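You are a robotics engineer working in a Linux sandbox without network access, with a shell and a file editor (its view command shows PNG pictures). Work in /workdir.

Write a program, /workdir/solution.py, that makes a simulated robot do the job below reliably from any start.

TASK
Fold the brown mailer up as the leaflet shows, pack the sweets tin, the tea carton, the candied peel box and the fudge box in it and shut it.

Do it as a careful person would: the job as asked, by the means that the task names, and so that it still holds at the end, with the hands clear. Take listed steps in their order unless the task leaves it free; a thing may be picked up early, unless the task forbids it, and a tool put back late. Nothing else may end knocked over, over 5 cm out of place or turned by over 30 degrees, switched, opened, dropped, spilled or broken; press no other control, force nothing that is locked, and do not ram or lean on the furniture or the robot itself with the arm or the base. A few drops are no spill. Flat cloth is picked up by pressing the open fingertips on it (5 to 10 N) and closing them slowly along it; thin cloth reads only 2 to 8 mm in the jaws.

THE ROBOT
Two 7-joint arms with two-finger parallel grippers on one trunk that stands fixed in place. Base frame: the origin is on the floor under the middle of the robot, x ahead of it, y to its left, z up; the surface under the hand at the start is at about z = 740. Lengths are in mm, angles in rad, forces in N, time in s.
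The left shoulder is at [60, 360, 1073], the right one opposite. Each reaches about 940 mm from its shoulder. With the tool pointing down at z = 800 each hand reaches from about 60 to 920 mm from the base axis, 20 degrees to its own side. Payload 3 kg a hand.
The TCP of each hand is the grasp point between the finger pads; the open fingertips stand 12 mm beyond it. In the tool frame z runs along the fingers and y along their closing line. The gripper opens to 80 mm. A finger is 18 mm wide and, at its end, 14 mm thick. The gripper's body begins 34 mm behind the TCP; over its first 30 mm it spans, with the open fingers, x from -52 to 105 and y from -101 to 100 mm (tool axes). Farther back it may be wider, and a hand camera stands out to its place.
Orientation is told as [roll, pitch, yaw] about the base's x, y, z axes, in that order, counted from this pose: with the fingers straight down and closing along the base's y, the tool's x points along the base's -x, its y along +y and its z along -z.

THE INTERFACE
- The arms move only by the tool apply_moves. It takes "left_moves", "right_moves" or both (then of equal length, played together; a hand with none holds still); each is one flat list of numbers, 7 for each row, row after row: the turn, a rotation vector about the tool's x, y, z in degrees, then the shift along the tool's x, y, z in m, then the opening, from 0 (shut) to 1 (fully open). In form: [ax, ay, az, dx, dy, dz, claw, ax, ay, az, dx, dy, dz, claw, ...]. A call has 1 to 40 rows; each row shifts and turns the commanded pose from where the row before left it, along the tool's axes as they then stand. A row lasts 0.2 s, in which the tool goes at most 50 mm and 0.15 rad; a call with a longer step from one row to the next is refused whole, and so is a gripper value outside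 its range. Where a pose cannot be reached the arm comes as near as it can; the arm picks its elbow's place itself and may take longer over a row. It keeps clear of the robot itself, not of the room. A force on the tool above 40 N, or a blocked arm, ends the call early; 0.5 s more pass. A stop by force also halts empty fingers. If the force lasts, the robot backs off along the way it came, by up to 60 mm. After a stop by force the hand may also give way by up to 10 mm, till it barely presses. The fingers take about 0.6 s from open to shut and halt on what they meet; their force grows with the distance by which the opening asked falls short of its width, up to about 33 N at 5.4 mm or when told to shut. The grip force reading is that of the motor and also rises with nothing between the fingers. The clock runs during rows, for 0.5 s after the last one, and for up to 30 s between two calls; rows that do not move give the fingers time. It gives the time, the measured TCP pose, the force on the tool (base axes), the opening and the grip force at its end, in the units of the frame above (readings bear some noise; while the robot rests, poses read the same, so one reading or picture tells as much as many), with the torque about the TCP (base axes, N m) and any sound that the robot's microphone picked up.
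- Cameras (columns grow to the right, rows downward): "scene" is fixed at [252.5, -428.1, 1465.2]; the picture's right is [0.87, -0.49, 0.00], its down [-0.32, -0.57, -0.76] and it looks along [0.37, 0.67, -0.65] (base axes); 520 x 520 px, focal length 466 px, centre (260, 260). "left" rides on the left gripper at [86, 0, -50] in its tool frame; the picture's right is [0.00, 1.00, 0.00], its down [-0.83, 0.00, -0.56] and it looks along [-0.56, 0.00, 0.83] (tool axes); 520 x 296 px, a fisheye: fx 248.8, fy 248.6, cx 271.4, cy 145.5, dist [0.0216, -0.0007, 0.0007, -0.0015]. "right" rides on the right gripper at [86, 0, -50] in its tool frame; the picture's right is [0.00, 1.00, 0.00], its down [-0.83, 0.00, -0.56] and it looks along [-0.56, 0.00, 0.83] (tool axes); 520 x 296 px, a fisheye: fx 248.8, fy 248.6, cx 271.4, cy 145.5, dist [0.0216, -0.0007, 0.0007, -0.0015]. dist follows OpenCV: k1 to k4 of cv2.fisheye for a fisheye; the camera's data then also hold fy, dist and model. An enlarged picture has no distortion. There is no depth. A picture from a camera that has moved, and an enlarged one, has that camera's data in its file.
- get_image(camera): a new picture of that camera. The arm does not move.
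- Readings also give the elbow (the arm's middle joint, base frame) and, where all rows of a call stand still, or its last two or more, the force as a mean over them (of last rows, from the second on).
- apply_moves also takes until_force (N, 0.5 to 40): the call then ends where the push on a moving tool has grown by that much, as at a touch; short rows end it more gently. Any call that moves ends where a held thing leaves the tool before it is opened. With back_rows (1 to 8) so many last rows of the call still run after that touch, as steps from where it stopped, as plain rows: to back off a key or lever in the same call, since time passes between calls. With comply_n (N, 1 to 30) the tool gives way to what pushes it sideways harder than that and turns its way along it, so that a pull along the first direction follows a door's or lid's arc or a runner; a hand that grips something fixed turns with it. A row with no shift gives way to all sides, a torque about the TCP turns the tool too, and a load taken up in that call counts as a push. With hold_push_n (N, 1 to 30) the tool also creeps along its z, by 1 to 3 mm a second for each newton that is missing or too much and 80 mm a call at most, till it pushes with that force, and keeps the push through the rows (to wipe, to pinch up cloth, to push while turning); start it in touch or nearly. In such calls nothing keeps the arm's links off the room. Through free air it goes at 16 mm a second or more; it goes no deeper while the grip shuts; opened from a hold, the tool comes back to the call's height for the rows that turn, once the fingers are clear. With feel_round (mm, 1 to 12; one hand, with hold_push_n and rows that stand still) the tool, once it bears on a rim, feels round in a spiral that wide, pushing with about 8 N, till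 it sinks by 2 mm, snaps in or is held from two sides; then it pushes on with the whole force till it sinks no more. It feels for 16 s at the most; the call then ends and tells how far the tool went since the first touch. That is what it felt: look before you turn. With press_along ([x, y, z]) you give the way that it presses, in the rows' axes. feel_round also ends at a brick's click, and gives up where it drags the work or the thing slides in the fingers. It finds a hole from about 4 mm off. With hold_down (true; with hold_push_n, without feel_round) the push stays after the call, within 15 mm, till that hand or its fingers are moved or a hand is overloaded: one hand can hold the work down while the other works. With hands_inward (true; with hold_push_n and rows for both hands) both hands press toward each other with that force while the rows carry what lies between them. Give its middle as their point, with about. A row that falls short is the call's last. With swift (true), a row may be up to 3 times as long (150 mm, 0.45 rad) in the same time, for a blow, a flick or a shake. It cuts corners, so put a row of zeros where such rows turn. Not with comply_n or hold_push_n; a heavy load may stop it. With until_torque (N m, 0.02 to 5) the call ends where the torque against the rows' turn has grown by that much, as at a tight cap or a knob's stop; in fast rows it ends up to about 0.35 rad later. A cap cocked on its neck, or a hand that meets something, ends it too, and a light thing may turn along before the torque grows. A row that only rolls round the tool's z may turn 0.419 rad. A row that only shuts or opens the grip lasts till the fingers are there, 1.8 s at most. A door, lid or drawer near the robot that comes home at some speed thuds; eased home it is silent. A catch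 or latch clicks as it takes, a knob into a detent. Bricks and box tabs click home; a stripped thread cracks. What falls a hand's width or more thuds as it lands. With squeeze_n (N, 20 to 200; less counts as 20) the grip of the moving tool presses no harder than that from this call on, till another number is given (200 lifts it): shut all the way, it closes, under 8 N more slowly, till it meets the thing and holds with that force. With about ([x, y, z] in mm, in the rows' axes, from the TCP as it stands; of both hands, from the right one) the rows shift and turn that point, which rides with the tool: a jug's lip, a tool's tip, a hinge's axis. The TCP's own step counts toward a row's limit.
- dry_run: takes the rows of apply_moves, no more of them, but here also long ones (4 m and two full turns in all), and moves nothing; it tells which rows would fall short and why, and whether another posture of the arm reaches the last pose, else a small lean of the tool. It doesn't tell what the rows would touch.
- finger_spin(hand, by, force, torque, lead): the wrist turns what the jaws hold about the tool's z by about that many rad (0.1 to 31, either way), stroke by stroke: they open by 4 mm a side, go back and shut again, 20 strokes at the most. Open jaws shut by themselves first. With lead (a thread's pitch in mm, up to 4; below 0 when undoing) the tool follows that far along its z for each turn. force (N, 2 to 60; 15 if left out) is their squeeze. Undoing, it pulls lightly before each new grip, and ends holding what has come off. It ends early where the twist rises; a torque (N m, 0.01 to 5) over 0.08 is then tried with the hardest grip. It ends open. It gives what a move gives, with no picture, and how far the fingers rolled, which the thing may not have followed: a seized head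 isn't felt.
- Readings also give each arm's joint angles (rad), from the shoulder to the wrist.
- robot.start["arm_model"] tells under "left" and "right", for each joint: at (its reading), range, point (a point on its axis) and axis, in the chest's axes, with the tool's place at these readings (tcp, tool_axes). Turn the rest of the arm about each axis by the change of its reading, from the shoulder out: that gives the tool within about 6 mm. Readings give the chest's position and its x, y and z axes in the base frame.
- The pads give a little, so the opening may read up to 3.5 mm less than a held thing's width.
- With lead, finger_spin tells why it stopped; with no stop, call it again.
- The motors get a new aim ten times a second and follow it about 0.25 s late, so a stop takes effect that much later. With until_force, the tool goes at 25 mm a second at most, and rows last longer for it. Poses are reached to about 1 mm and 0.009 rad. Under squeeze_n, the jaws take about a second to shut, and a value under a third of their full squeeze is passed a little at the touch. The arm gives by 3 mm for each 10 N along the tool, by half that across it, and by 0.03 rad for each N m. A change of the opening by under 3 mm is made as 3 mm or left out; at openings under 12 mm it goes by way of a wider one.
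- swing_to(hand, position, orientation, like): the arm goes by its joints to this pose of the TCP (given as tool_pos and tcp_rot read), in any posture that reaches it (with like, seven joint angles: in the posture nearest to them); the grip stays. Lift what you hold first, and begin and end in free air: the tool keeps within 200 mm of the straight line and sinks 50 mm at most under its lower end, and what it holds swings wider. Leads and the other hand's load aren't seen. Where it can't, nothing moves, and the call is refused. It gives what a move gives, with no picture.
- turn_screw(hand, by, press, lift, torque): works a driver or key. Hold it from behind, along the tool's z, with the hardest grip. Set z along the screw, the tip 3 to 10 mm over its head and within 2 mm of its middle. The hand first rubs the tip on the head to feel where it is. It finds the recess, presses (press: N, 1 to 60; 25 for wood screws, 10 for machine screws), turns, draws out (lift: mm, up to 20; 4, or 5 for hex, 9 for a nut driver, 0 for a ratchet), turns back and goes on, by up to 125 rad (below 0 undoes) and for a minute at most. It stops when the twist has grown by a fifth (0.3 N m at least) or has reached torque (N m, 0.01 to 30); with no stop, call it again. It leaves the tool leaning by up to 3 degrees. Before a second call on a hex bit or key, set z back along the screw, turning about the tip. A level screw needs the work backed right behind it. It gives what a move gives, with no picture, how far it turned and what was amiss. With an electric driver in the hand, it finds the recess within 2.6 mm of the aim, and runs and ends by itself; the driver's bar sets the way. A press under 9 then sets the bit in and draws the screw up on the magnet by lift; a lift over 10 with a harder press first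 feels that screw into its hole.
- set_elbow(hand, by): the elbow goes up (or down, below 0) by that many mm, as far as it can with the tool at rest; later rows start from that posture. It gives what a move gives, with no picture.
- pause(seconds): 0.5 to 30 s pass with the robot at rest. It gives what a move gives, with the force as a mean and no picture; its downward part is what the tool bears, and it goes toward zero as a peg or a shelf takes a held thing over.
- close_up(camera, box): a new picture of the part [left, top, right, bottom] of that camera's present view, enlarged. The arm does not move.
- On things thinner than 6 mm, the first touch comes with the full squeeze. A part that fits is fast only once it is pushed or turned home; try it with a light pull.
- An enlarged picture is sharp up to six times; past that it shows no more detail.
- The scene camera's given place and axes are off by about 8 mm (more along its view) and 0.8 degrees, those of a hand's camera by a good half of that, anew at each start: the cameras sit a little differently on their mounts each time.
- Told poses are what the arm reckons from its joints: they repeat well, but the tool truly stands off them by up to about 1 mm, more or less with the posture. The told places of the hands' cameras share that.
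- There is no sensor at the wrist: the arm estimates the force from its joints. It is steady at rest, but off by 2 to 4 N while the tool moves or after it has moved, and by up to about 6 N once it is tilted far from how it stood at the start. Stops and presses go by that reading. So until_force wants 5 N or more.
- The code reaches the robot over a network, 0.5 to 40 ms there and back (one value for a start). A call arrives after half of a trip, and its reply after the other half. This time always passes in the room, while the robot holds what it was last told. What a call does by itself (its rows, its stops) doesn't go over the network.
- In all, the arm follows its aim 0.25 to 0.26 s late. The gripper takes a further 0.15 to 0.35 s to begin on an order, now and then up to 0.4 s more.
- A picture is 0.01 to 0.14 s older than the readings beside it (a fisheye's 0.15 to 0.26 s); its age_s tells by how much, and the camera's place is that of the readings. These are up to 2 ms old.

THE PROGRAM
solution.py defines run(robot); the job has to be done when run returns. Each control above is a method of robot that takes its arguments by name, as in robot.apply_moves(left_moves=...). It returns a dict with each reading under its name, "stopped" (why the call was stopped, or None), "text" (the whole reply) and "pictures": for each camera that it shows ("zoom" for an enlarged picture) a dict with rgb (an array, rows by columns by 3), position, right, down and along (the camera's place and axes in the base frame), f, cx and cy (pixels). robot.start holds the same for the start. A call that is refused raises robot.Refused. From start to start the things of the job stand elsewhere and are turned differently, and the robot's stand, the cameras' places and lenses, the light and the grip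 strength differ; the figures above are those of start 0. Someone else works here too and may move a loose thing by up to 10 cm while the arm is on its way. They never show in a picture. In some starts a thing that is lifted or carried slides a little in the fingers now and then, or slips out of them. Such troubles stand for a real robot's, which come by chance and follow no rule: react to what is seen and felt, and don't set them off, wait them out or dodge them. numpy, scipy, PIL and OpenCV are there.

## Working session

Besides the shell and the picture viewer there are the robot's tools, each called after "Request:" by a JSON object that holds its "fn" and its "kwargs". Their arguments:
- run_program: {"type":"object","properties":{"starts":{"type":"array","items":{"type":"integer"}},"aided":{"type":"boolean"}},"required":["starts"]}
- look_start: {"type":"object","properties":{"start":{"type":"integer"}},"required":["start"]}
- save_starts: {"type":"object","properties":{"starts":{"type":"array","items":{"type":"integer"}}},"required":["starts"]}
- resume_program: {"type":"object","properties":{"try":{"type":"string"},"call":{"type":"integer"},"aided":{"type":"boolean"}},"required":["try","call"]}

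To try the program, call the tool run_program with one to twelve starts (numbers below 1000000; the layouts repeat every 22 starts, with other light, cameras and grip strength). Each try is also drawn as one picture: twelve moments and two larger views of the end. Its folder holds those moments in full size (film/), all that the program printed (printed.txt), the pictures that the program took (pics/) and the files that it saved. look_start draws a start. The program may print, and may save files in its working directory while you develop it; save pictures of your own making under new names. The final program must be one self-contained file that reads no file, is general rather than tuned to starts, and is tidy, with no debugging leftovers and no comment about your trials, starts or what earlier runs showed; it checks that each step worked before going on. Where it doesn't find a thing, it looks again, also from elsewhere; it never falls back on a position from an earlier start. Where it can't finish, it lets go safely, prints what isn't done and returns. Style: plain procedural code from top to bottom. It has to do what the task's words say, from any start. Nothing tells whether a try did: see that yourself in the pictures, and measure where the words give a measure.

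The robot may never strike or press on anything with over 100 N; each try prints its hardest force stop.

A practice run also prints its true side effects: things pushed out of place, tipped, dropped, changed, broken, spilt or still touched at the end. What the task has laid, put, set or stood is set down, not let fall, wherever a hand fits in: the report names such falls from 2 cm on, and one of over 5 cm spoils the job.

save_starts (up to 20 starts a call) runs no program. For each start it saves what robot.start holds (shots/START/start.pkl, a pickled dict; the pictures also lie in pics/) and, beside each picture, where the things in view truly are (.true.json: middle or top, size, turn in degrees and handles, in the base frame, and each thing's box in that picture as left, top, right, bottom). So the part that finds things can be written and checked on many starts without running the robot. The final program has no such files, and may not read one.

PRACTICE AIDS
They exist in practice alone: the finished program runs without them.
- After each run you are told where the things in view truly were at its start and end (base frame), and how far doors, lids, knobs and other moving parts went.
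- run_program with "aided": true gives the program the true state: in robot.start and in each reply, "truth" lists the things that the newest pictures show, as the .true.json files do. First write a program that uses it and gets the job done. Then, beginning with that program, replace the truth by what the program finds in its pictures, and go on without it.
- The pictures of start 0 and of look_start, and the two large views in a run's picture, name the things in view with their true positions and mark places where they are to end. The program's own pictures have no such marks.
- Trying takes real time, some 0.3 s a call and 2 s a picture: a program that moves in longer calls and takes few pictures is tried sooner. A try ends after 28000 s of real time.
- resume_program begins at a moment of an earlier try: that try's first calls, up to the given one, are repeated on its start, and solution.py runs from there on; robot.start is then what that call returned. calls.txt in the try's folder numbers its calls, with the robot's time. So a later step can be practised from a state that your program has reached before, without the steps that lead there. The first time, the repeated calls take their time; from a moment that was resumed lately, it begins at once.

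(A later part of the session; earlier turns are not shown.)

```bash
cd /workdir && cat src/d_room.py src/e_strokes.py
```

```text
# ---------------------------------------------------------------- the room

def find_table(views):
    """The table's frame: its origin on the front edge, where the floor's colour ends, and x across that edge."""
    cell, x_range, y_range = 5, (-100, 1000), (-900, 900)
    points = table_grid(flat(0, 0, 0), x_range, y_range, cell)
    bare = cv2.dilate(footprint(S.mailer, flat(0, 0, 0), x_range, y_range, cell), np.ones((9, 9))) == 0
    slopes = np.zeros((2, *bare.shape))
    for view in views:
        floor, shown = from_above([view], [np.minimum(1, 2 * likeness(view, 'mailer'))], points)
        slopes += np.gradient(cv2.GaussianBlur(floor, (0, 0), 1)) * ndimage.binary_erosion(bare & (shown > 0), None, 3)
    best = -np.inf
    for yaw in np.arange(-75, 75, 0.5):
        way = np.array(cs(yaw))
        bins = np.maximum(0, points[..., :2] @ way / 3).astype(int)
        drop = ndimage.gaussian_filter1d(np.bincount(bins.ravel(), -np.tensordot(way, slopes, 1).ravel()), 2)
        drop = drop[40:int(way @ (S.mailer['x'], S.mailer['y']) / 3)]
        if len(drop) and drop.max() > best:
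            best, table = drop.max(), flat(*way * (3 * (np.argmax(drop) + 40.5)), yaw)
    return table


def distances(mask):
    return ndimage.distance_transform_edt(~mask) * MAP[2] if mask.any() else np.full(mask.shape, 999.0)


def off_table(views):
    """A map of how far the hue is from that of the table round the blank; NaN where no view shows it."""
    points = table_grid(S.table, *MAP)
    near = distances(footprint(S.mailer, S.table, *MAP) > 0)
    ring = (near > 15) & (near < 90) & (seen_from(S.table, points)[..., 0] > 20)
    maps = []
    for view in views:
        pixels = project(view, points)
        hue, shown = sample(view.hue, pixels), sample(view.usable, pixels) > 0.9
        table = hue[ring & shown & (np.abs(hue).max(2) < 0.15)]
        if len(table) > 100:
            maps.append(np.ma.array(hue - np.median(table, 0), mask=np.dstack([~shown] * 2)))
    hue = np.ma.median(np.ma.array(maps), 0).filled(np.nan)
    return hue[..., 0] - hue[..., 1], np.abs(hue).max(2)


def map_room(views):
    """Maps the wall at the table's end, and the tall and the low things on the table. Finds the goods."""
    warmth, tint = off_table(views)
    u, v = np.moveaxis(seen_from(S.table, table_grid(S.table, *MAP))[..., :2], -1, 0)
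    profile = np.percentile(np.nan_to_num(warmth, nan=0.06)[(u[:, 0] > 20) & (u[:, 0] < 450)], 35, axis=0)
    rise = np.roll(ndimage.minimum_filter1d(profile, 15), -9) - np.roll(ndimage.median_filter(profile, 7), 5)
    rise[(v[0] < seen_from(S.table, place()[:3, 3])[1] + 200) | (v[0] > MAP[1][1] - 60)] = 0
    beyond = v >= (v[0, np.argmax(rise > 0.9 * rise.max())] + 4 if rise.max() > 0.03 else np.inf)
    top = (u > 15) & (distances(beyond) > 15) & (distances(footprint(S.mailer, S.table, *MAP) > 0) > 10)
    pale = ndimage.binary_opening(top & ~(tint < 0.055) & ~(tint > 0.17), np.ones((6, 6)))
    taken = ndimage.binary_opening(top & ~(tint < 0.065), np.ones((2, 2)))
    tall = taken & (distances(pale) < 50)
    S.layers = dict(wall=(2000, distances(beyond)), tall=(350, distances(tall)))
    S.free = np.uint8((u > 0) & ~beyond & ~tall)
    S.goods = {}
    for name in GOODS:
        find_goods(views, name, least=0.35)
    blobs = ndimage.label(taken & ~tall & (S.layers['goods'][1] > 16))[0]
    S.layers['low'] = (55, distances((blobs > 0) & (np.bincount(blobs.ravel())[blobs] > 160)))


def map_uncovered(views):
    """Adds the coloured things to the map that lay under the blank or that it has drawn along."""
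    points = table_grid(S.table, *MAP)
    tint, shown = from_above(views, [(np.abs(view.hue).max(2) > 0.6) for view in views], points)
    near = distances(footprint(S.mailer, S.table, *MAP) > 0) < 120
    taken = ndimage.binary_opening((tint > 0.9) & near & (S.free > 0) & (S.layers['goods'][1] > 40), np.ones((3, 3)))
    S.layers['low'] = (55, np.minimum(S.layers['low'][1], distances(taken)))


def find_goods(views, name, radius=None, least=0.4):
    """Searches for one of the goods, if need be only round its last place. Tells whether the pictures show it."""
    allowed = S.free
    if radius:
        allowed = allowed * (np.linalg.norm(table_grid(S.table, *MAP) - place(S.goods[name])[:3, 3], axis=2) < radius)
    state, match = search(views, name, S.table, MAP, allowed)
    if match > least:
        S.goods[name] = fit(views, state, dict(x=8, y=8, yaw=10), (10, 6, 3, 2))[0]
    map_goods()
    return match > least


def map_goods():
    covered = sum((footprint(state, S.table, *MAP) for state in S.goods.values()), np.zeros_like(S.free))
    S.layers['goods'] = (22, distances(covered > 0))


def easiest(hand, paths, bias=0.3):
    """Of paths in order of preference, the one that suits the arm best."""
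    best, chosen = np.inf, paths[0]
    for i, path in enumerate(paths):
        if bias * i < best:
            cost = ease(hand, path) + bias * i
            if cost < best:
                best, chosen = cost, path
    return chosen


def look_from(hand, pose):
    """Takes a hand to a pose, or as near to it as suits its arm."""
    shoulder = seen_from(place(), S.arms[hand].point[0])
    way = unit((shoulder - pose.T[:3, 3]) * (1, 1, 0))
    paths = [[shifted(pose, *way * pull + (0, 0, rise))]
             for pull, rise in ((0, 0), (0, 50), (60, 0), (-60, 30), (120, 30), (-120, 60), (180, 60))]
    try:
        stage(hand, easiest(hand, paths, 0.5))
    except Trouble as trouble:
        print(f'While going to look: {trouble}.')


def look_round():
    """Looks at the mailer and the table round it from high in front and from the sides."""
    middle = carry(place(), (0, 55, 0))
    ahead = within(flat(*middle[:2], np.degrees(np.arctan2(middle[1], middle[0])) * 0.8 - 96))
    views = []
    for where in (lambda side: tips(side * 170, -170, 340, 0, -19, gap=80),
                  lambda side: tips(side * 190, -30, 230, side * 90, gap=80)):
        for hand in sorted(HANDS, key=lambda hand: np.linalg.norm(S.aim[hand][:2, 3] - middle[:2])):
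            look_from(hand, moved(ahead, where(SIDE[hand])))
        wait(0.5)
        views += [take(hand) for hand in HANDS]
    return views + [take('scene', surface(S.mailer))]


def survey():
    """Finds the blank and maps the table. The blank's known outline also shows how the cameras sit."""
    views = [make_view(camera, picture) for camera, picture in S.robot.start['pictures'].items()]
    S.scene = next(view for view in views if view.camera == 'scene')
    for _ in range(3):
        S.mailer = search(views, 'mailer', flat(0, 0, 0), ((100, 1050), (-750, 750), 6))[0]
        S.mailer = fit(views, S.mailer, dict(x=30, y=30, yaw=10), (30, 20, 12, 6, 3), CAMERAS)[0]
        views += look_round()
        S.mailer, share = fit(views, S.mailer, dict(x=10, y=10, yaw=3), (8, 5, 3, 2, 2), CAMERAS)
        if share > 0.55:
            S.table = find_table(views)
            return map_room(views)
        views, S.mounts = views[-5:], {camera: np.zeros(6) for camera in CAMERAS}
    raise Trouble('the blank is not to be seen')

# ---------------------------------------------------------------- strokes

def reach(hand, pose):
    """The stroke that brings a hand in from wherever it is."""
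    return Stroke({hand: [pose]}, None)


def go(hand, step, *poses, **options):
    """A stroke of one hand, step mm a row."""
    return Stroke({hand: list(poses)}, step, **options)


def legs(strokes):
    """For each stroke that brings a hand in, by its number: the hand and all of its way from there on."""
    found, latest = {}, {}
    for i, stroke in enumerate(strokes):
        for hand, path in stroke.paths.items():
            if not stroke.step:
                found[i] = latest[hand] = hand, []
            latest[hand][1].extend(path)
    return found


def perform(stroke):
    spin = min(0.14, stroke.step / 100)
    hand, path = next(iter(stroke.paths.items()))
    try:
        move(stroke.paths, stroke.step, spin)
    except Slip:
        if stroke.holds:
            raise
        done = np.argmin([np.linalg.norm((pose.T - here(hand).T)[:3, 3]) for pose in path])
        move({name: poses[min(done, len(poses) - 1):] for name, poses in stroke.paths.items()}, stroke.step, spin)
    opening = S.reply[f'{hand}_opening']
    if stroke.holds and not stroke.holds[0] < opening < stroke.holds[1]:
        raise Trouble(f'the {hand} fingers stand {opening:.1f} mm apart')
    if stroke.pause:
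        wait(stroke.pause)


def play(strokes, company=True):
    ways, rise, S.clicks = legs(strokes), dict.fromkeys(HANDS, 0), 0
    for i, stroke in enumerate(strokes):
        if not stroke.step:
            stage(*ways[i], company)
        elif not (stroke.till_click and S.clicks > 1):
            perform(stroke._replace(paths={hand: [shifted(pose, z=rise[hand]) for pose in path]
                                           for hand, path in stroke.paths.items()}))
        if stroke.feels:
            rise = {hand: np.clip(measured(hand)[2, 3] - TABLE - 12, 0, 1.5) + 1.1 for hand in HANDS}


def back_off():
    """Sets down or lets go of what is held, and draws the hands that are near it back along their fingers."""
    for hand in (S.working, OTHER[S.working]):
        for _ in range(2):
            try:
                if S.holding == hand:
                    S.holding = None
                    if S.reply[f'{hand}_opening'] > 15:
                        move({hand: [shifted(here(hand), z=20 - here(hand).T[2, 3])]}, 3, touch=6)
                        grip(hand, min(80, S.reply[f'{hand}_opening'] + 7))
                if S.aim[hand][2, 3] < TABLE + 250:
                    if S.reply[f'{hand}_opening'] > S.gap[hand] + 1:
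                        grip(hand, min(80, S.reply[f'{hand}_opening'] + 16))
                    move({hand: [backed(here(hand), 60)]}, 15)
                break
            except Trouble as trouble:
                print(f'While drawing back: {trouble}.')


def hinge(end, radius, angle):
    """Where the outer face of the front (end -1) or back wall (end 1) is, in y and z, so far from its crease."""
    c, s = cs(angle)
    return end * (59 + radius * c + 1.5 * s), 1.5 + radius * s - 1.5 * c


def press_down(hand, pose, pull=0):
    return [reach(hand, shifted(pose, z=80)), go(hand, 25, shifted(pose, z=5)), go(hand, 3, shifted(pose, 0, -pull, -5))]


def lift_off(hand, pose):
    return [go(hand, 30, shifted(pose, z=80))]


def take_hold(hand, pose, gap=50):
    return [reach(hand, opened(backed(pose, 65), gap)), go(hand, 30, opened(pose, gap)),
            go(hand, 30, pose, pose, holds=CARD)]


def let_go(hand, pose, gap=45):
    pose = opened(pose, gap)
    return [go(hand, 30, pose, pose, backed(pose, 65))]


def on_flap(hand):
    """Open fingertips on the flat side flap, to hold the mailer in place."""
    return tips(SIDE[hand] * 200, 0, 3, SIDE[hand] * 90, gap=80)


def front_wall_strokes(hand):
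    """One hand holds the base down. The other lifts the front wall where it juts over the table's edge."""
    other = OTHER[hand]
    hold = tips(SIDE[other] * 25, 20, 5.7, 180, -24, gap=80)

    def finger(angle, feed=0):
        lean = np.interp(angle, (0, 60, 130), (12, 15, 32))
        c, s = cs(lean)
        y, z = np.add(hinge(-1, 61.5 - feed, angle), (12 * s, -12 * c)) if angle < 90 - lean else hinge(-1, 49.5, angle)
        return tips(SIDE[hand] * 38, y - 9 * c, z - 9 * s, 0, lean)

    now = S.mailer.get('front wall', 0)
    if now < 25:
        beside = shifted(finger(0, -6), z=-1)
        start = [reach(hand, shifted(beside, 0, -6, 90)), go(hand, 25, shifted(beside, 0, -4, 17)), go(hand, 4, beside),
                 go(hand, 2, finger(0, 2), finger(6, 4), finger(15, 4)), go(hand, 4, finger(25, 4), finger(35, 4))]
    else:
        start = [reach(hand, shifted(finger(now), 0, -25, 80)), go(hand, 25, shifted(finger(now), 0, -15))]
    rising = [finger(angle, np.interp(angle, (45, 85), (4, 0))) for angle in range(45, 146, 10) if angle > now]
    return [*press_down(other, hold, 2), *start, go(hand, 8, *rising, finger(148)),
            go(hand, 3, finger(158), pause=4),
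            go(hand, 15, *map(finger, range(150, 69, -20))), *lift_off(hand, finger(70)), *lift_off(other, hold)]


def front_grip(hand, angle=90):
    """The fingers on the upper part of the raised front wall."""
    c, s = cs(angle)
    return tips(SIDE[hand] * 55, -59 - 44 * c, 1.5 + 44 * s, SIDE[hand] * 90, 90 - angle, SIDE[hand] * 20)


def slide_strokes(hand, spots):
    """Draws the mailer along the table by its front wall."""
    poses = [moved(within(flat(*where)), front_grip(hand)) for where in spots]
    return [*take_hold(hand, poses[0]), go(hand, 20, *poses, holds=CARD), *let_go(hand, poses[-1])]


def back_wall_strokes(hand):
    """Breaks the back crease by tipping the base up. That lifts the lid enough for a finger to get under it."""
    other, side = OTHER[hand], SIDE[hand]
    hold = tips(side * 55, 137, 5.8, side * 90, 0, side * 18, 80)
    tipped = [moved(pivot((0, 59, 1.5), rx(-angle)), front_grip(other, np.interp(angle, (0, 40, 60), (90, 76, 74))))
              for angle in np.linspace(0, 58, 7)]

    def finger(y, z, lean=0):
        c, s = cs(lean)
        return tips(side * 30, y + 9 * c, z - 9 * s, 0, -lean)

    def under_rim(angle):
        y, z = hinge(1, 232, angle)
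        low = np.interp(angle, (8, 15, 35, 60), (20, 20, 12, 16))
        return finger(y, max(4, z - low), np.interp(angle, (10, 40), (0, 8)))

    behind = [finger(*hinge(1, radius, angle), lean) for radius, angle, lean in (
        (220, 72, 8), (217, 90, 8), (217, 105, 10), (215, 118, 20), (200, 128, 28), (140, 133, 28), (85, 136, 28),
        (85, 141, 25))]
    now = S.mailer.get('back wall', 0)
    if now < 12:
        start = [*press_down(hand, hold, 2), *take_hold(other, tipped[0]),
                 go(other, 15, *tipped[1:], pause=3, holds=CARD), go(other, 15, *tipped[::-1], holds=CARD),
                 *let_go(other, tipped[0]), *press_down(other, on_flap(other)),
                 go(hand, 15, shifted(hold, z=3), shifted(hold, side * 5, -17, 50), shifted(hold, side * 5, -17, 110))]
        first = finger(302, 4)
    else:
        start, first = press_down(other, on_flap(other)), shifted(under_rim(now), 0, 20, -12)
    rising = [under_rim(angle) for angle in (5, 10, 15, 20, 25, 30, 37, 45, 55, 65) if angle > now or now < 12]
    return [*start, reach(hand, shifted(first, 0, -8, 100)), go(hand, 35, shifted(first, z=76), first),
            go(hand, 12, *rising, under_rim(75)), go(hand, 22, *behind[1:-1]), go(hand, 5, behind[-1], pause=4),
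            go(hand, 30, *behind[-3::-1]), *lift_off(hand, behind[0]), *lift_off(other, on_flap(other))]


def ear_pose(side, end, angle, wall, radius, z, yaw, lean, roll, gap):
    """One finger of the hand against the outer face of an ear that is folded to this angle."""
    R = rz(side * yaw) @ rx(lean) @ ry(-side * roll) @ rz(90) @ DOWN
    (c, s), (ca, sa) = cs(wall), cs(angle)
    up, out, across = np.array([(0, end * c, s), (0, end * s, -c), (side, 0, 0)])
    normal = sa * across + ca * out
    facing = normal @ R
    point = (side * 90, end * 59, 0) + radius * (ca * across - sa * out) + (z - 1.5) * up
    point += normal * (1.5 + 9 * abs(facing[0]) + 7 * abs(facing[1]) + 8 * max(0, facing[2]))
    point[2] = z
    return Pose(frame(R, point - R[:, 1] * np.sign(R[:2, 1] @ (side, 1)) * (gap / 2 + 7) - 12 * R[:, 2]), gap)


def back_ear_strokes(hand):
    side = SIDE[hand]

    def finger(angle):
        return ear_pose(side, 1, angle, *(np.interp(angle, (-20, 20, 40, 60, 80, 100, 135), values) for values in (
            (77, 88, 88, 86, 84, 82, 80), (46, 44, 44, 44, 44, 44, 44), (35, 36, 37, 37, 37, 37, 36),
            (60, 54, 45, 34, 28, 22, 15), (33, 32, 30, 25, 20, 15, 14), (-2, -6, -10, -17, -18, -17, -15))), 80)

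    return [reach(hand, shifted(finger(-20), side * 60, 0, 110)), go(hand, 40, shifted(finger(-20), side * 22, 0, 40)),
            go(hand, 15, finger(-20)), go(hand, 11, *map(finger, (*range(-10, 41, 10), *range(55, 136, 16))), pause=4),
            go(hand, 20, *map(finger, (120, 103, 87, 70)), backed(finger(70), 60))]


def front_ear_strokes(hand):
    def finger(angle):
        wall, radius = np.interp(angle, (-45, 20, 90, 140), (86, 90, 88, 84)), np.interp(angle, (20, 60), (45, 42))
        return ear_pose(SIDE[hand], -1, angle, wall, radius, 30, 90, 10, 10, np.interp(angle, (0, 70), (0, 80)))

    return [reach(hand, backed(finger(-48), 70)), go(hand, 30, finger(-48)),
            go(hand, 12, *map(finger, range(-30, 141, 17)), pause=4),
            go(hand, 20, *map(finger, (125, 107, 88, 70)), backed(finger(70), 70))]


def ear_strokes(hand):
    """Pushes the ears of one side in that are still out, while the other hand holds the mailer."""
    other = OTHER[hand]
    strokes = press_down(other, on_flap(other))
    for ear, make in (('back ear', back_ear_strokes), ('front ear', front_ear_strokes)):
        if not folded(f'{hand} {ear}'):
            strokes += make(hand)
    return strokes + lift_off(other, on_flap(other))


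def side_wall_strokes(hand):
    """The other hand tips the mailer by its tuck, so that this one gets under the flap and rolls it over the ears."""
    other, side = OTHER[hand], SIDE[hand]
    back = np.clip(S.mailer.get('back wall', 0), 62, 91)

    def tuck(angle, gap=0, down=0):
        y, z = hinge(1, 212 - down, angle)
        return tips(-side * 42, y - 1.5, z, -side * 90, max(angle - 90, -8), -side * 25, gap)

    def face(x, z, gap=0, low=22, lean=15):
        c, s = cs(lean)
        return tips(side * (x + (14 + gap / 2) * c - low * s), -8, z - (14 + gap / 2) * s - low * c, 0, 0, side * lean, gap)

    def arc(angle, gap, low=10, lean=15):
        c, s = cs(angle)
        return face(93 + 126 * c + 1.5 * s, 1.5 + 126 * s, gap, low, lean)

    def astride(x, z, gap):
        return tips(side * (x + gap / 2), -8, z, gap=gap)

    def pinch(x, lean, gap=0):
        c, s = cs(lean)
        return tips(side * (x - 9 * s), -8, 37 - 9 * c, 0, 0, side * lean, gap)

    def front(y, z=52):
        return tips(side * 70, y, z, 0, 5, side * 15)

    taken, hold = tuck(max(back, 82)), tuck(91, 0, 2)
    half_tipped, tipped = (moved(pivot((-side * 93, 0, 0), ry(-side * angle)), hold) for angle in (9, 18))
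    strokes = [reach(other, backed(tuck(back, 70), 60)), go(other, 30, tuck(back, 70)),
               go(other, 20, opened(taken, 6), taken, taken, taken, holds=CARD),
               go(other, 10, shifted(taken, z=-2), hold, holds=CARD)]
    if S.mailer.get('front wall', 0) < 87:
        strokes += [reach(hand, front(-100, 110)), go(hand, 30, front(-95)), go(hand, 6, front(-68.5), pause=1),
                    go(hand, 30, front(-90), front(-100, 110))]
    rocking = go(hand, 40, *(pinch(89.5, lean) for lean in (8, 0, -5, -10) for _ in range(4)), till_click=True)
    return [*strokes, reach(hand, face(228, 170)),
            go(other, 25, tipped, holds=CARD), go(hand, 25, face(222, 90)), go(hand, 8, face(207, 90)),
            Stroke({other: [half_tipped, hold], hand: [face(199, 88), face(186, 86)]}, 10, holds=CARD),
            go(hand, 12, arc(50, 10, 16), arc(60, 25), arc(70, 44, 14, 8), arc(80, 44, 18, 0), astride(109, 110, 44)),
            go(hand, 8, astride(92, 106, 48), astride(76, 97, 54), astride(62, 84, 56), astride(60, 73, 52)),
            go(hand, 6, astride(68, 65, 46), astride(65, 59, 46), astride(62, 42, 44), astride(67.5, 27, 44)),
            go(hand, 40, *[pinch(84, -10, 30)] * 2, *[pinch(88, -10)] * 4, holds=DOUBLE_WALL), rocking, rocking, rocking,
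            go(hand, 20, *[pinch(89.5, -10, 30)] * 3, pinch(89.5, -5, 30), astride(74.5, 110, 30)),
            *let_go(other, hold, 40)]


def over_slot(side, z, gap=0):
    """The hand over one half of the box, with a thing's underside at the height z. It leans away from the lid."""
    return moved(frame(ry(-7 * side), (34 * side, 3, z)), tips(0, 0, 10, 0, 16, 0, gap))


def filling_strokes(hand):
    return [reach(hand, over_slot(SIDE[hand], 90, 45)), go(hand, 30, *(
        over_slot(side, z, 45) for side, z in ((SIDE[hand], 10), (SIDE[hand], 90), (-SIDE[hand], 90), (-SIDE[hand], 10))))]


def tuck_grip(hand, angle=0, down=2.5):
    """The fingers on the tuck of the upright lid, turned about the tuck's crease."""
    pose = tips(SIDE[hand] * -15, 60.3, 212 - down, SIDE[hand] * 90, 0, SIDE[hand] * 8)
    return moved(pivot((0, 60.3, 179.5 - down), rx(angle)), pose)


def wing_strokes(hand):
    """One finger pushes the wing round; then the fingers pinch it against the lid, so that it stays folded."""
    other, side = OTHER[hand], SIDE[hand]

    def pad(x, y, gap=55):
        return tips(side * x, y + gap / 2, 135, side * 90, 0, side * 60, gap)

    def push(angle):
        (c, s), radius = cs(angle), np.interp(angle, (90, 120), (43, 48))
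        return pad(86.5 + radius * c + 1.5 * s, 60 - radius * s + 1.5 * c + np.interp(angle, (75, 105), (14, 0)))

    def pinch(angle, slack=0):
        c, s = cs(180 - angle)
        gap = 1.5 + (23.5 * s + 1.5) / c
        return pad(63, 61.5 - gap, gap + slack)

    return [*take_hold(other, tuck_grip(other, 0, 0)), go(other, 10, tuck_grip(other)),
            reach(hand, pad(190, 100)), go(hand, 30, pad(130, 90)), go(hand, 10, *map(push, range(0, 121, 15))),
            go(hand, 8, pinch(130, 6), pinch(145, 1), pinch(155), *[pinch(165)] * 3, pause=4),
            go(hand, 15, pinch(130, 10), push(120), push(100), push(80), pad(150, 25)),
            go(hand, 30, shifted(pad(150, 25), side * 50, 0, 70)), *let_go(other, tuck_grip(other))]


def tuck_strokes(hand):
    return [*take_hold(hand, tuck_grip(hand, 0, 0)),
            go(hand, 12, *(tuck_grip(hand, angle) for angle in (0, 15, 30, 45, 60, 75, 92)), pause=4, holds=CARD),
            go(hand, 12, tuck_grip(hand, 75), tuck_grip(hand, 55, 0)), *let_go(hand, tuck_grip(hand, 55, 0), 40)]


def lid_strokes(hand):
    """The fingers straddle the tuck's crease, steer the tuck in behind the front wall and press the lid home."""
    other, side = OTHER[hand], SIDE[hand]

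    def cap(tuck):
        c, s = cs(tuck)
        gap = 57 * s - 3
        return tips(0, 64 - gap / 2, 181 + 57 * c, side * 90, gap=gap)

    def straddle(lid, tuck, on_tuck, on_lid, slack=0):
        (c, s), (ct, st) = cs(lid), cs(tuck)
        along, inward = np.array([(-s, c), (-c, -s)])
        crease = (60, 64.5) + 115 * along
        front = crease + on_tuck * (ct * along + st * inward) + 1.5 * (st * along - ct * inward)
        rear = crease - on_lid * along - (1.5 + slack) * inward
        span = rear - front
        return tips(0, *(front + rear) / 2, side * 90, np.degrees(np.arctan2(span[1], span[0])), 0, np.linalg.norm(span))

    def push(lid, on_lid, lean, gap):
        (c, s), (cl, sl) = cs(lid), cs(lean)
        y, z = 60 - (115 - on_lid) * s + 1.5 * c, 64.5 + (115 - on_lid) * c + 1.5 * s
        return tips(0, y - gap / 2 * cl, z - gap / 2 * sl, side * 90, lean, 0, gap)

    def stop(x, y, z):
        R = rz(-side * 135) @ rx(35) @ rz(90) @ DOWN
        return Pose(frame(R, (-side * x, y, z) - 12 * R[:, 2]), 0)

    home = push(91.5, 38, 0, 80)
    return [reach(hand, shifted(cap(45), z=50)), go(hand, 30, cap(45)),
            go(hand, 8, cap(60), cap(75), cap(90), straddle(0, 102, 46, 9, 2), straddle(0, 112, 40, 14),
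               straddle(10, 112, 40, 18), straddle(25, 112, 38, 25), straddle(40, 112, 36, 31)),
            reach(other, stop(130, 110, 150)), go(other, 30, stop(70, 95, 35)), go(other, 5, stop(70, 75, 35)),
            go(hand, 8, straddle(52, 114, 34, 35), straddle(60, 114, 32, 38), straddle(66, 112, 30, 40),
               straddle(70, 110, 27, 40), push(74, 38, 18, 55), push(80, 38, 10, 70), push(86, 38, 3, 80),
               push(90, 38, 0, 80), home, pause=1),
            *lift_off(hand, home), go(other, 25, stop(70, 100, 35), stop(130, 110, 150))]


# The leaflet's steps: how each is done, which hands can do it, and the creases that it folds.
STEPS = [Step('raising the front wall', front_wall_strokes, HANDS, ['front wall']),
         Step('raising the back wall', back_wall_strokes, HANDS, ['back wall']),
         *(Step(f'folding the {hand} ears in', ear_strokes, [hand], [f'{hand} back ear', f'{hand} front ear'])
           for hand in HANDS),
         *(Step(f'rolling the {hand} side wall over', side_wall_strokes, [hand], [f'{hand} outer wall']) for hand in HANDS),
         Step('packing the goods', filling_strokes, HANDS, []),
         *(Step(f'folding the {hand} wing', wing_strokes, [hand], [f'{hand} wing']) for hand in HANDS),
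         Step('folding the tuck', tuck_strokes, HANDS, ['tuck']),
         Step('shutting the lid', lid_strokes, HANDS, ['lid'])]


def goal(crease):
    return GOALS[crease.replace('left ', '').replace('right ', '')]


def side_wall(hand, *angles):
    return dict(zip((f'{hand} outer wall', f'{hand} wall top', f'{hand} inner wall'), angles))


def after(step, state):
    """The state in which a step should leave the mailer. A side wall holds its ears and their walls square."""
    state = {**state, **{crease: goal(crease)[1] for crease in step.creases}}
    if step.strokes is side_wall_strokes:
        hand = step.hands[0]
        state.update({**side_wall(hand, 90, 80, 100), f'{hand} back ear': 90, f'{hand} front ear': 90,
                      'front wall': 88, 'back wall': 89})
    return state


def outcomes(step):
    """The states in which a step may have left the mailer. A side wall that is not latched springs half open."""
    states = [after(step, S.mailer), S.mailer]
    if step.strokes is side_wall_strokes:
        states += [{**S.mailer, **side_wall(step.hands[0], 50, 37, inner)} for inner in (9, 38, 67)]
    return states


def folded(crease):
    return goal(crease)[0] <= S.mailer.get(crease, 0) <= goal(crease)[2]
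```

```bash
cd /workdir && cat src/f_plan.py src/g_look.py src/y_main.py
```

```text
# ---------------------------------------------------------------- where the mailer should lie

def spot(state):
    return np.array([state['x'], state['y'], state['yaw']])


def put(state, where):
    return {**state, **dict(zip(('x', 'y', 'yaw'), where))}


def at_spots(spots, points):
    """Points of the mailer's frame in the base frame, for each of many spots (x, y, yaw)."""
    (c, s), (x, y, z) = cs(spots[..., 2:]), np.asarray(points, float).T
    return np.stack([spots[..., :1] + c * x - s * y, spots[..., 1:2] + s * x + c * y, TABLE + z + 0 * c], -1)


def glide(start, end, count):
    """Spots on the way from one to another, with the middle of the blank going straight."""
    t = np.linspace(0, 1, count + 1)[1:, None]
    start, end = start[..., None, :], end[..., None, :]
    spots = start + t * np.concatenate([(end - start)[..., :2], wrap((end - start)[..., 2:])], -1)
    first, middle, last = (at_spots(where, [(0, 60, 0)])[..., 0, :2] for where in (start, spots, end))
    spots[..., :2] += first + t * (last - first) - middle
    return spots


def outline(state):
    """Points along the edges of the mailer's pieces, in its own frame."""
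    frames = pieces(put(state, (0, 0, 0)))
    return np.vstack([carry(T, SLABS[name].points[::4]) for name, T in frames.items()]) - (0, 0, TABLE)


def in_the_way(spots, card, edge):
    """A cost for card that runs into other things, and for a base that is not this far from the table's edge."""
    points = at_spots(spots, card)
    fixed = np.maximum(0, 1 - room_gap(points, ('wall', 'tall', 'low')) / 16) ** 2
    loose = np.maximum(0, 1 - room_gap(points, ('goods',)) / 12) ** 2
    base = seen_from(S.table, at_spots(spots, [(-93, -59, 0), (93, -59, 0), (93, 59, 0), (-93, 59, 0)]))[..., 0]
    return 2 * fixed.sum(-1) + 0.5 * loose.sum(-1) + (np.maximum(0, edge - base.min(-1)) / 8) ** 2


def brushing(spots, path):
    """A cost for a hand that comes close to other things on its path."""
    balls = [hand_balls(pose.T[:3, :3], pose.T[:3, 3], pose.gap) for pose in path]
    middles, radii = (np.concatenate(part) for part in zip(*balls))
    kept = np.unique(np.round(np.c_[middles / 16, radii]), axis=0, return_index=True)[1]
    points = at_spots(spots, middles[kept])
    gap = np.minimum(room_gap(points, ('wall', 'tall')) - 18, room_gap(points, ('low', 'goods')) - 6)
    return (np.maximum(0, radii[kept] - gap).max(-1) / 8) ** 2


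def stretching(spots, hand, path):
    """A quick guess at the strain of a path, by how far it takes the wrist from the shoulder."""
    wrists = at_spots(spots, [backed(pose, 210).T[:3, 3] for pose in path]) - S.arms[hand].point[1]
    far = np.linalg.norm(wrists, axis=-1)
    return (np.maximum(0, np.maximum(far - 730, 330 - far)).max(-1) / 20) ** 2


def effort(strokes, state, limit=np.inf):
    """How hard strokes are on a mailer in this state. The sum is broken off at the limit."""
    total = 0
    for hand, path in legs(strokes).values():
        if total < limit:
            total += brushing(spot(state), path) + ease(hand, path, state, False)
    return total


def easiest_way(step, state, limit=np.inf):
    """The least effort with which a step can be done, and its strokes."""
    best, chosen = limit, step.strokes(step.hands[-1])
    for strokes in map(step.strokes, step.hands):
        cost = effort(strokes, state, best) if best > 0.3 else np.inf
        if cost < best:
            best, chosen = cost, strokes
    return best, chosen


def outlook(number):
    """The steps from this one on: each with the state that it will meet, and whether it is bound to this spot."""
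    state, ahead = dict(S.mailer), []
    for i, step in enumerate(STEPS[number:], number):
        ahead.append((step, state, i == number or not STEPS[number].creases))
        state = after(step, state)
    return ahead


def best_spot(spots, costs, ahead, edge):
    """Of spots with their own costs, the one at which the steps ahead are easiest."""
    rough = costs.copy()
    for step, state, bound in ahead:
        kept = np.argsort(rough)[:400 if rough.any() else None] if step != ahead[0][0] else np.arange(len(spots))
        card = in_the_way(spots[kept], outline(state), edge)
        ways = np.min([sum(brushing(spots[kept], path) + stretching(spots[kept], hand, path)
                           for hand, path in legs(step.strokes(hand)).values()) for hand in step.hands], 0)
        spots, costs, rough = spots[kept], costs[kept] + (card if bound else 0), rough[kept]
        rough += card + ways if bound else 0.2 * np.minimum(5, card + ways)
    best, chosen = np.inf, None
    for tried in range(24):
        i = np.argmin(rough)
        if rough[i] > best - 0.3 or (tried >= 8 and best < 6):
            break
        total = costs[i]
        for step, state, bound in ahead:
            if total < best:
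                cost = easiest_way(step, put(state, spots[i]), best - total if bound else 5)[0]
                total += cost if bound else 0.2 * cost
        if total < best:
            best, chosen = total, spots[i]
        rough[np.linalg.norm((spots - spots[i]) / (35, 35, 9), axis=1) < 1] = np.inf
    if chosen is None:
        raise Trouble('there is no place on the table where the arms can do it')
    return chosen, best


def awkward(spots):
    """A mild cost for spots that are not in front of the robot, with the lid away from it."""
    bearing = np.degrees(np.arctan2(spots[:, 1], spots[:, 0]))
    return ((np.hypot(spots[:, 0], spots[:, 1]) - 500) / 120) ** 2 + (wrap(spots[:, 2] + 90 - 0.4 * bearing) / 30) ** 2


def spot_at_edge():
    """A spot where the front wall juts over the table's edge, so that a finger can get under it."""
    v, yaw = (values.ravel() for values in np.meshgrid(np.arange(-400, 600, 12), np.arange(-130, -49, 4)))
    c, s = cs(yaw)
    spots = carry(S.table, np.c_[-120.5 * s - 38 * np.abs(c) - 35, v, 0 * v])
    spots[:, 2] = yaw + heading(S.table)
    far = np.linalg.norm((spots - spot(S.mailer))[:, :2], axis=1) / 300 + np.abs(wrap(spots[:, 2] - S.mailer['yaw'])) / 90
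    return best_spot(spots, 0.3 * awkward(spots) + far + (c / 0.25) ** 2, outlook(0)[:1], -30)


def spot_for(number):
    """A spot to which the mailer can be slid, and that suits this step and, if possible, the later ones."""
    spots = spot(S.mailer) + np.mgrid[-320:321:20, -320:321:20, -48:49:8].reshape(3, -1).T
    spots = spots[awkward(spots) < 4]
    spots = spots[in_the_way(spots, outline(S.mailer), 12) < 6]
    way = in_the_way(glide(spot(S.mailer), spots, 4)[:, :3], outline(S.mailer), -30).mean(1)
    grip_ease = np.min([stretching(spots, hand, [front_grip(hand)]) for hand in HANDS], 0)
    return best_spot(spots, 0.5 * awkward(spots) + way + grip_ease, outlook(number), 12)


def overhang():
    """How far the flat front wall juts over the table's edge, at the least, where a finger would lift it."""
    return -seen_from(S.table, carry(place(), [(-38, -120.5, 0), (38, -120.5, 0)]))[:, 0].max()


def way_to(goal_spot):
    """Spots by which the flat blank gets to the goal with the least contact with other things."""
    start, card, random = spot(S.mailer), outline(S.mailer)[::2], np.random.default_rng(0)
    best = glide(start, goal_spot, 3)[:2]
    for spread in (1, 0.7, 0.45, 0.3, 0.15):
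        vias = best + spread * random.normal(size=(250, 2, 3)) * (60, 60, 20)
        vias[0] = best
        stops = np.concatenate([np.tile(start, (250, 1, 1)), vias, np.tile(goal_spot, (250, 1, 1))], 1)
        ways = glide(stops[:, :-1], stops[:, 1:], 6)
        lengths = np.linalg.norm(np.dstack([np.diff(stops[..., :2], axis=1), 3.5 * wrap(np.diff(stops[..., 2]))]), axis=2)
        pick = np.argmin((lengths * (1 + in_the_way(ways, card, -25).mean(2))).sum(1))
        best = vias[pick]
    return np.vstack([glide(a, b, 1 + int(length / 20)) for a, b, length in
                      zip(stops[pick], stops[pick, 1:], lengths[pick])])


def in_corner(corner, side, facing, out=0, z=0):
    """A shut finger in a corner of the blank's outline, or so far out of it."""
    (x, y), (c, s) = CORNERS[corner][0], cs(CORNERS[corner][1])
    return tips(side * (x + out * c), y + out * s, z, facing * side * 90)


def carry_strokes(fingers, spots):
    """Two shut fingers enclose the flat blank by corners of its outline and shove it along."""
    def both(step, T, *offsets, feels=False):
        return Stroke({hand: [moved(at, in_corner(*finger, *offset)) for at in T for offset in offsets]
                       for hand, finger in fingers.items()}, step, feels=feels)

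    frames = [within(flat(*where)) for where in spots]
    return [*(reach(hand, in_corner(*finger, 16, 50)) for hand, finger in fingers.items()),
            both(20, [np.eye(4)], (14, 6)), both(2, [np.eye(4)], (14, -1.5), feels=True),
            both(4, [np.eye(4)], (14, 0), (14, 0), (14, 0), (0, 0)), both(12, frames, (0, 0)),
            both(6, frames[-1:], (5, 0), (7, 10)), both(30, frames[-1:], (7, 70))]


def shove(spots):
    """The strokes that take the blank farthest along these spots with one setting of the fingers, and its way."""
    spots = np.vstack([spot(S.mailer), spots])
    options = []
    for corners, side, facings in product(CORNER_PAIRS, (1, -1), ((1, 1), (1, -1), (-1, 1))):
        fingers = {hand: (corner, side * SIDE[hand], facing) for hand, corner, facing in zip(HANDS, corners, facings)}
        poses = {hand: in_corner(*finger) for hand, finger in fingers.items()}
        left, right = points = [at_spots(spots, [pose.T[:3, 3]])[:, 0] for pose in poses.values()]
        cost = sum(brushing(spots, [pose]) + stretching(spots, hand, [pose]) for hand, pose in poses.items())
        cost += (np.maximum(0, 140 - left[:, 1] + right[:, 1]) / 40) ** 2 + 0.5 * (min(facings) < 0)
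        cost += (np.maximum(0, -6 - seen_from(S.table, points)[..., 0].min(0)) / 5) ** 2
        worst = np.maximum.accumulate(cost)
        options += [(worst[n] + 6 * (1 - n / (len(spots) - 1)) + 2 * (n < len(spots) - 1), n, fingers)
                    for n in range(len(spots) - 1, 0, -3)]
    best, chosen = 25, None
    for cost, n, fingers in sorted(options, key=lambda option: option[0])[:60]:
        if cost < best - 0.3:
            strokes = carry_strokes(fingers, spots[1:n + 1])
            cost += effort(strokes, S.mailer, best - cost)
            if cost < best:
                best, chosen = cost, (strokes, spots[:n + 1])
    if not chosen:
        raise Trouble('the fingers cannot get at the blank')
    return chosen


def relocate(strokes, way):
    """Plays strokes that move the mailer along a way, and sees how far it got."""
    try:
        play(strokes, company=False)
    except Trouble as trouble:
        print(f'While moving the mailer: {trouble}.')
        back_off()
    inspect([put(S.mailer, way[i]) for i in (-1, 0, len(way) // 2)])


def bring_to_edge():
    """Shoves the flat blank to where its front wall can be lifted."""
    target = None
    for _ in range(6):
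        if 22 < overhang() < 52 and easiest_way(STEPS[0], S.mailer)[0] < (3 if target is None else 8):
            return
        if target is None:
            target = spot_at_edge()[0]
        relocate(*shove(way_to(target)))
    raise Trouble("the blank does not get to the table's edge")


def make_room(number):
    """Slides the mailer by its front wall if this step would be hard to do where it lies."""
    ahead = outlook(number)
    cost = sum(easiest_way(step, state)[0] + in_the_way(spot(state), outline(state), 8)
               for step, state, bound in ahead if bound)
    if cost > 2.5:
        target, better = spot_for(number)
        if better < cost + 2:
            way = np.vstack([spot(S.mailer), glide(spot(S.mailer), target, 6)])
            relocate(easiest_way(Step('', lambda hand: slide_strokes(hand, way), HANDS, []), S.mailer)[1], way)



# ---------------------------------------------------------------- looking at the mailer

def lookout(hand):
    """A pose beside the mailer from which the hand's camera sees all of it."""
    side, yaw = SIDE[hand], S.mailer['yaw']
    if S.mailer.get('back wall', 0) < 30:
        middle, height, lean = 40, 220, 6
    else:
        middle, height, lean = (-50, 230, 26) if S.mailer.get(f'{hand} outer wall', 0) > 60 else (-40, 260, 12)
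    x, y, _ = carry(place(), (0, middle, 0))
    askew = wrap(yaw + 90 - 0.4 * np.degrees(np.arctan2(y, x)))
    view = flat(x, y, yaw - askew + np.clip(askew, -25, 25))
    return moved(within(view), tips(side * 220, 0, height, side * 90, 0, side * lean, 80))


def look_at_mailer():
    """Draws the hands aside, the one that is farther in last, and takes pictures."""
    for hand in sorted(HANDS, key=lambda hand: -SIDE[hand] * here(hand).T[0, 3]):
        look_from(hand, lookout(hand))
    wait(0.5)
    return [take('left'), take('right'), take('scene', surface(S.mailer))]


def scan(views, state, crease):
    """The state with one crease at the angle that the pictures bear out best."""
    angles = np.append(np.arange(-48 if 'ear' in crease else 0, 141, 4), state.get(crease, 0))
    scores = [support(views, {**state, crease: angle}, 4) for angle in angles]
    return {**state, crease: angles[np.argmax(scores + 5 * np.exp(-((angles - angles[-1]) / 15) ** 2))]}


def refine(views, state, creases):
    """Fits the mailer's place, the given creases with those that hang on them, and then all that is raised."""
    state = fit(views, state, dict(x=15, y=15, yaw=5), (16, 9, 5))[0]
    for name, (parent, *_) in PANELS.items():
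        if name in creases or (parent in creases and 'ear' in name):
            state = scan(views, state, name)
    raised = {name: 5 for name, (parent, *_) in PANELS.items()
              if (state.get(name) or state.get(parent, 0) > 30) and not name.endswith(('wall top', 'inner wall'))}
    return fit(views, state, dict(x=5, y=5, yaw=2, **raised), (7, 4, 2.5, 2))


def locate(views, guesses, creases=()):
    """Finds the mailer in the pictures, near one of the guesses or else where it has been pushed to."""
    def best(fits):
        return max(fits, key=lambda found: support(views, found[0]))

    found = best(refine(views, guess, creases) for guess in guesses)
    if found[1] < 0.5:
        shifts = product(guesses[:2], range(-100, 101, 50), range(-100, 101, 50), (-16, 0, 16))
        rough = best(fit(views, put(guess, spot(guess) + shift), dict(x=25, y=25, yaw=9), (30, 16, 8))
                     for guess, *shift in shifts)[0]
        found = best([found, refine(views, rough, [*creases, 'front wall', 'back wall'])])
    S.mailer = found[0]
    return found[1]


def inspect(guesses, creases=()):
    """Finds anew where the mailer and the goods lie, and how the creases stand."""
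    S.mailer = guesses[0]
    views = look_at_mailer()
    if locate(views, guesses, creases) < 0.35:
        views += look_round()
        if locate(views, guesses, creases) < 0.25:
            raise Trouble('the mailer is not to be made out')
    if not folded('back wall'):
        for name in S.goods:
            find_goods(views, name, 110, 0.55)
        map_uncovered(views)


# ---------------------------------------------------------------- the job

def fold(number):
    """Does one of the leaflet's steps, and again if the pictures show that it did not take."""
    step = STEPS[number]
    for attempt in range(4):
        if number == 0 and S.mailer.get('front wall', 0) < 25:
            bring_to_edge()
        elif number and not S.packed:
            make_room(number)
        if not step.creases:
            return pack()
        try:
            play(easiest_way(step, S.mailer)[1])
        except Trouble as trouble:
            print(f'While {step.name}: {trouble}.')
            back_off()
        latched = step.strokes is not side_wall_strokes or S.clicks > 1 or attempt > 1
        inspect(outcomes(step), step.creases)
        if latched and all(map(folded, step.creases)):
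            return
    raise Trouble(f'{step.name} did not work')


def begin(robot):
    S.robot, S.reply, S.clicks, S.cast, S.layers = robot, robot.start, 0, {}, {}
    S.mounts = {camera: np.zeros(6) for camera in CAMERAS}
    S.aim = {hand: measured(hand) for hand in HANDS}
    S.gap = {hand: S.reply[f'{hand}_opening'] for hand in HANDS}
    S.working, S.holding, S.packed, S.piles = 'left', None, [], {1: 3, -1: 3}
    load_arms(robot.start)


def run(robot):
    begin(robot)
    done = 0
    try:
        survey()
        for done in range(len(STEPS)):
            fold(done)
        print('The mailer is folded, packed and shut.')
    except (Trouble, robot.Refused) as trouble:
        back_off()
        print(f'Stopped, as {trouble}. Not done: {", ".join(step.name for step in STEPS[done:])}.')
```

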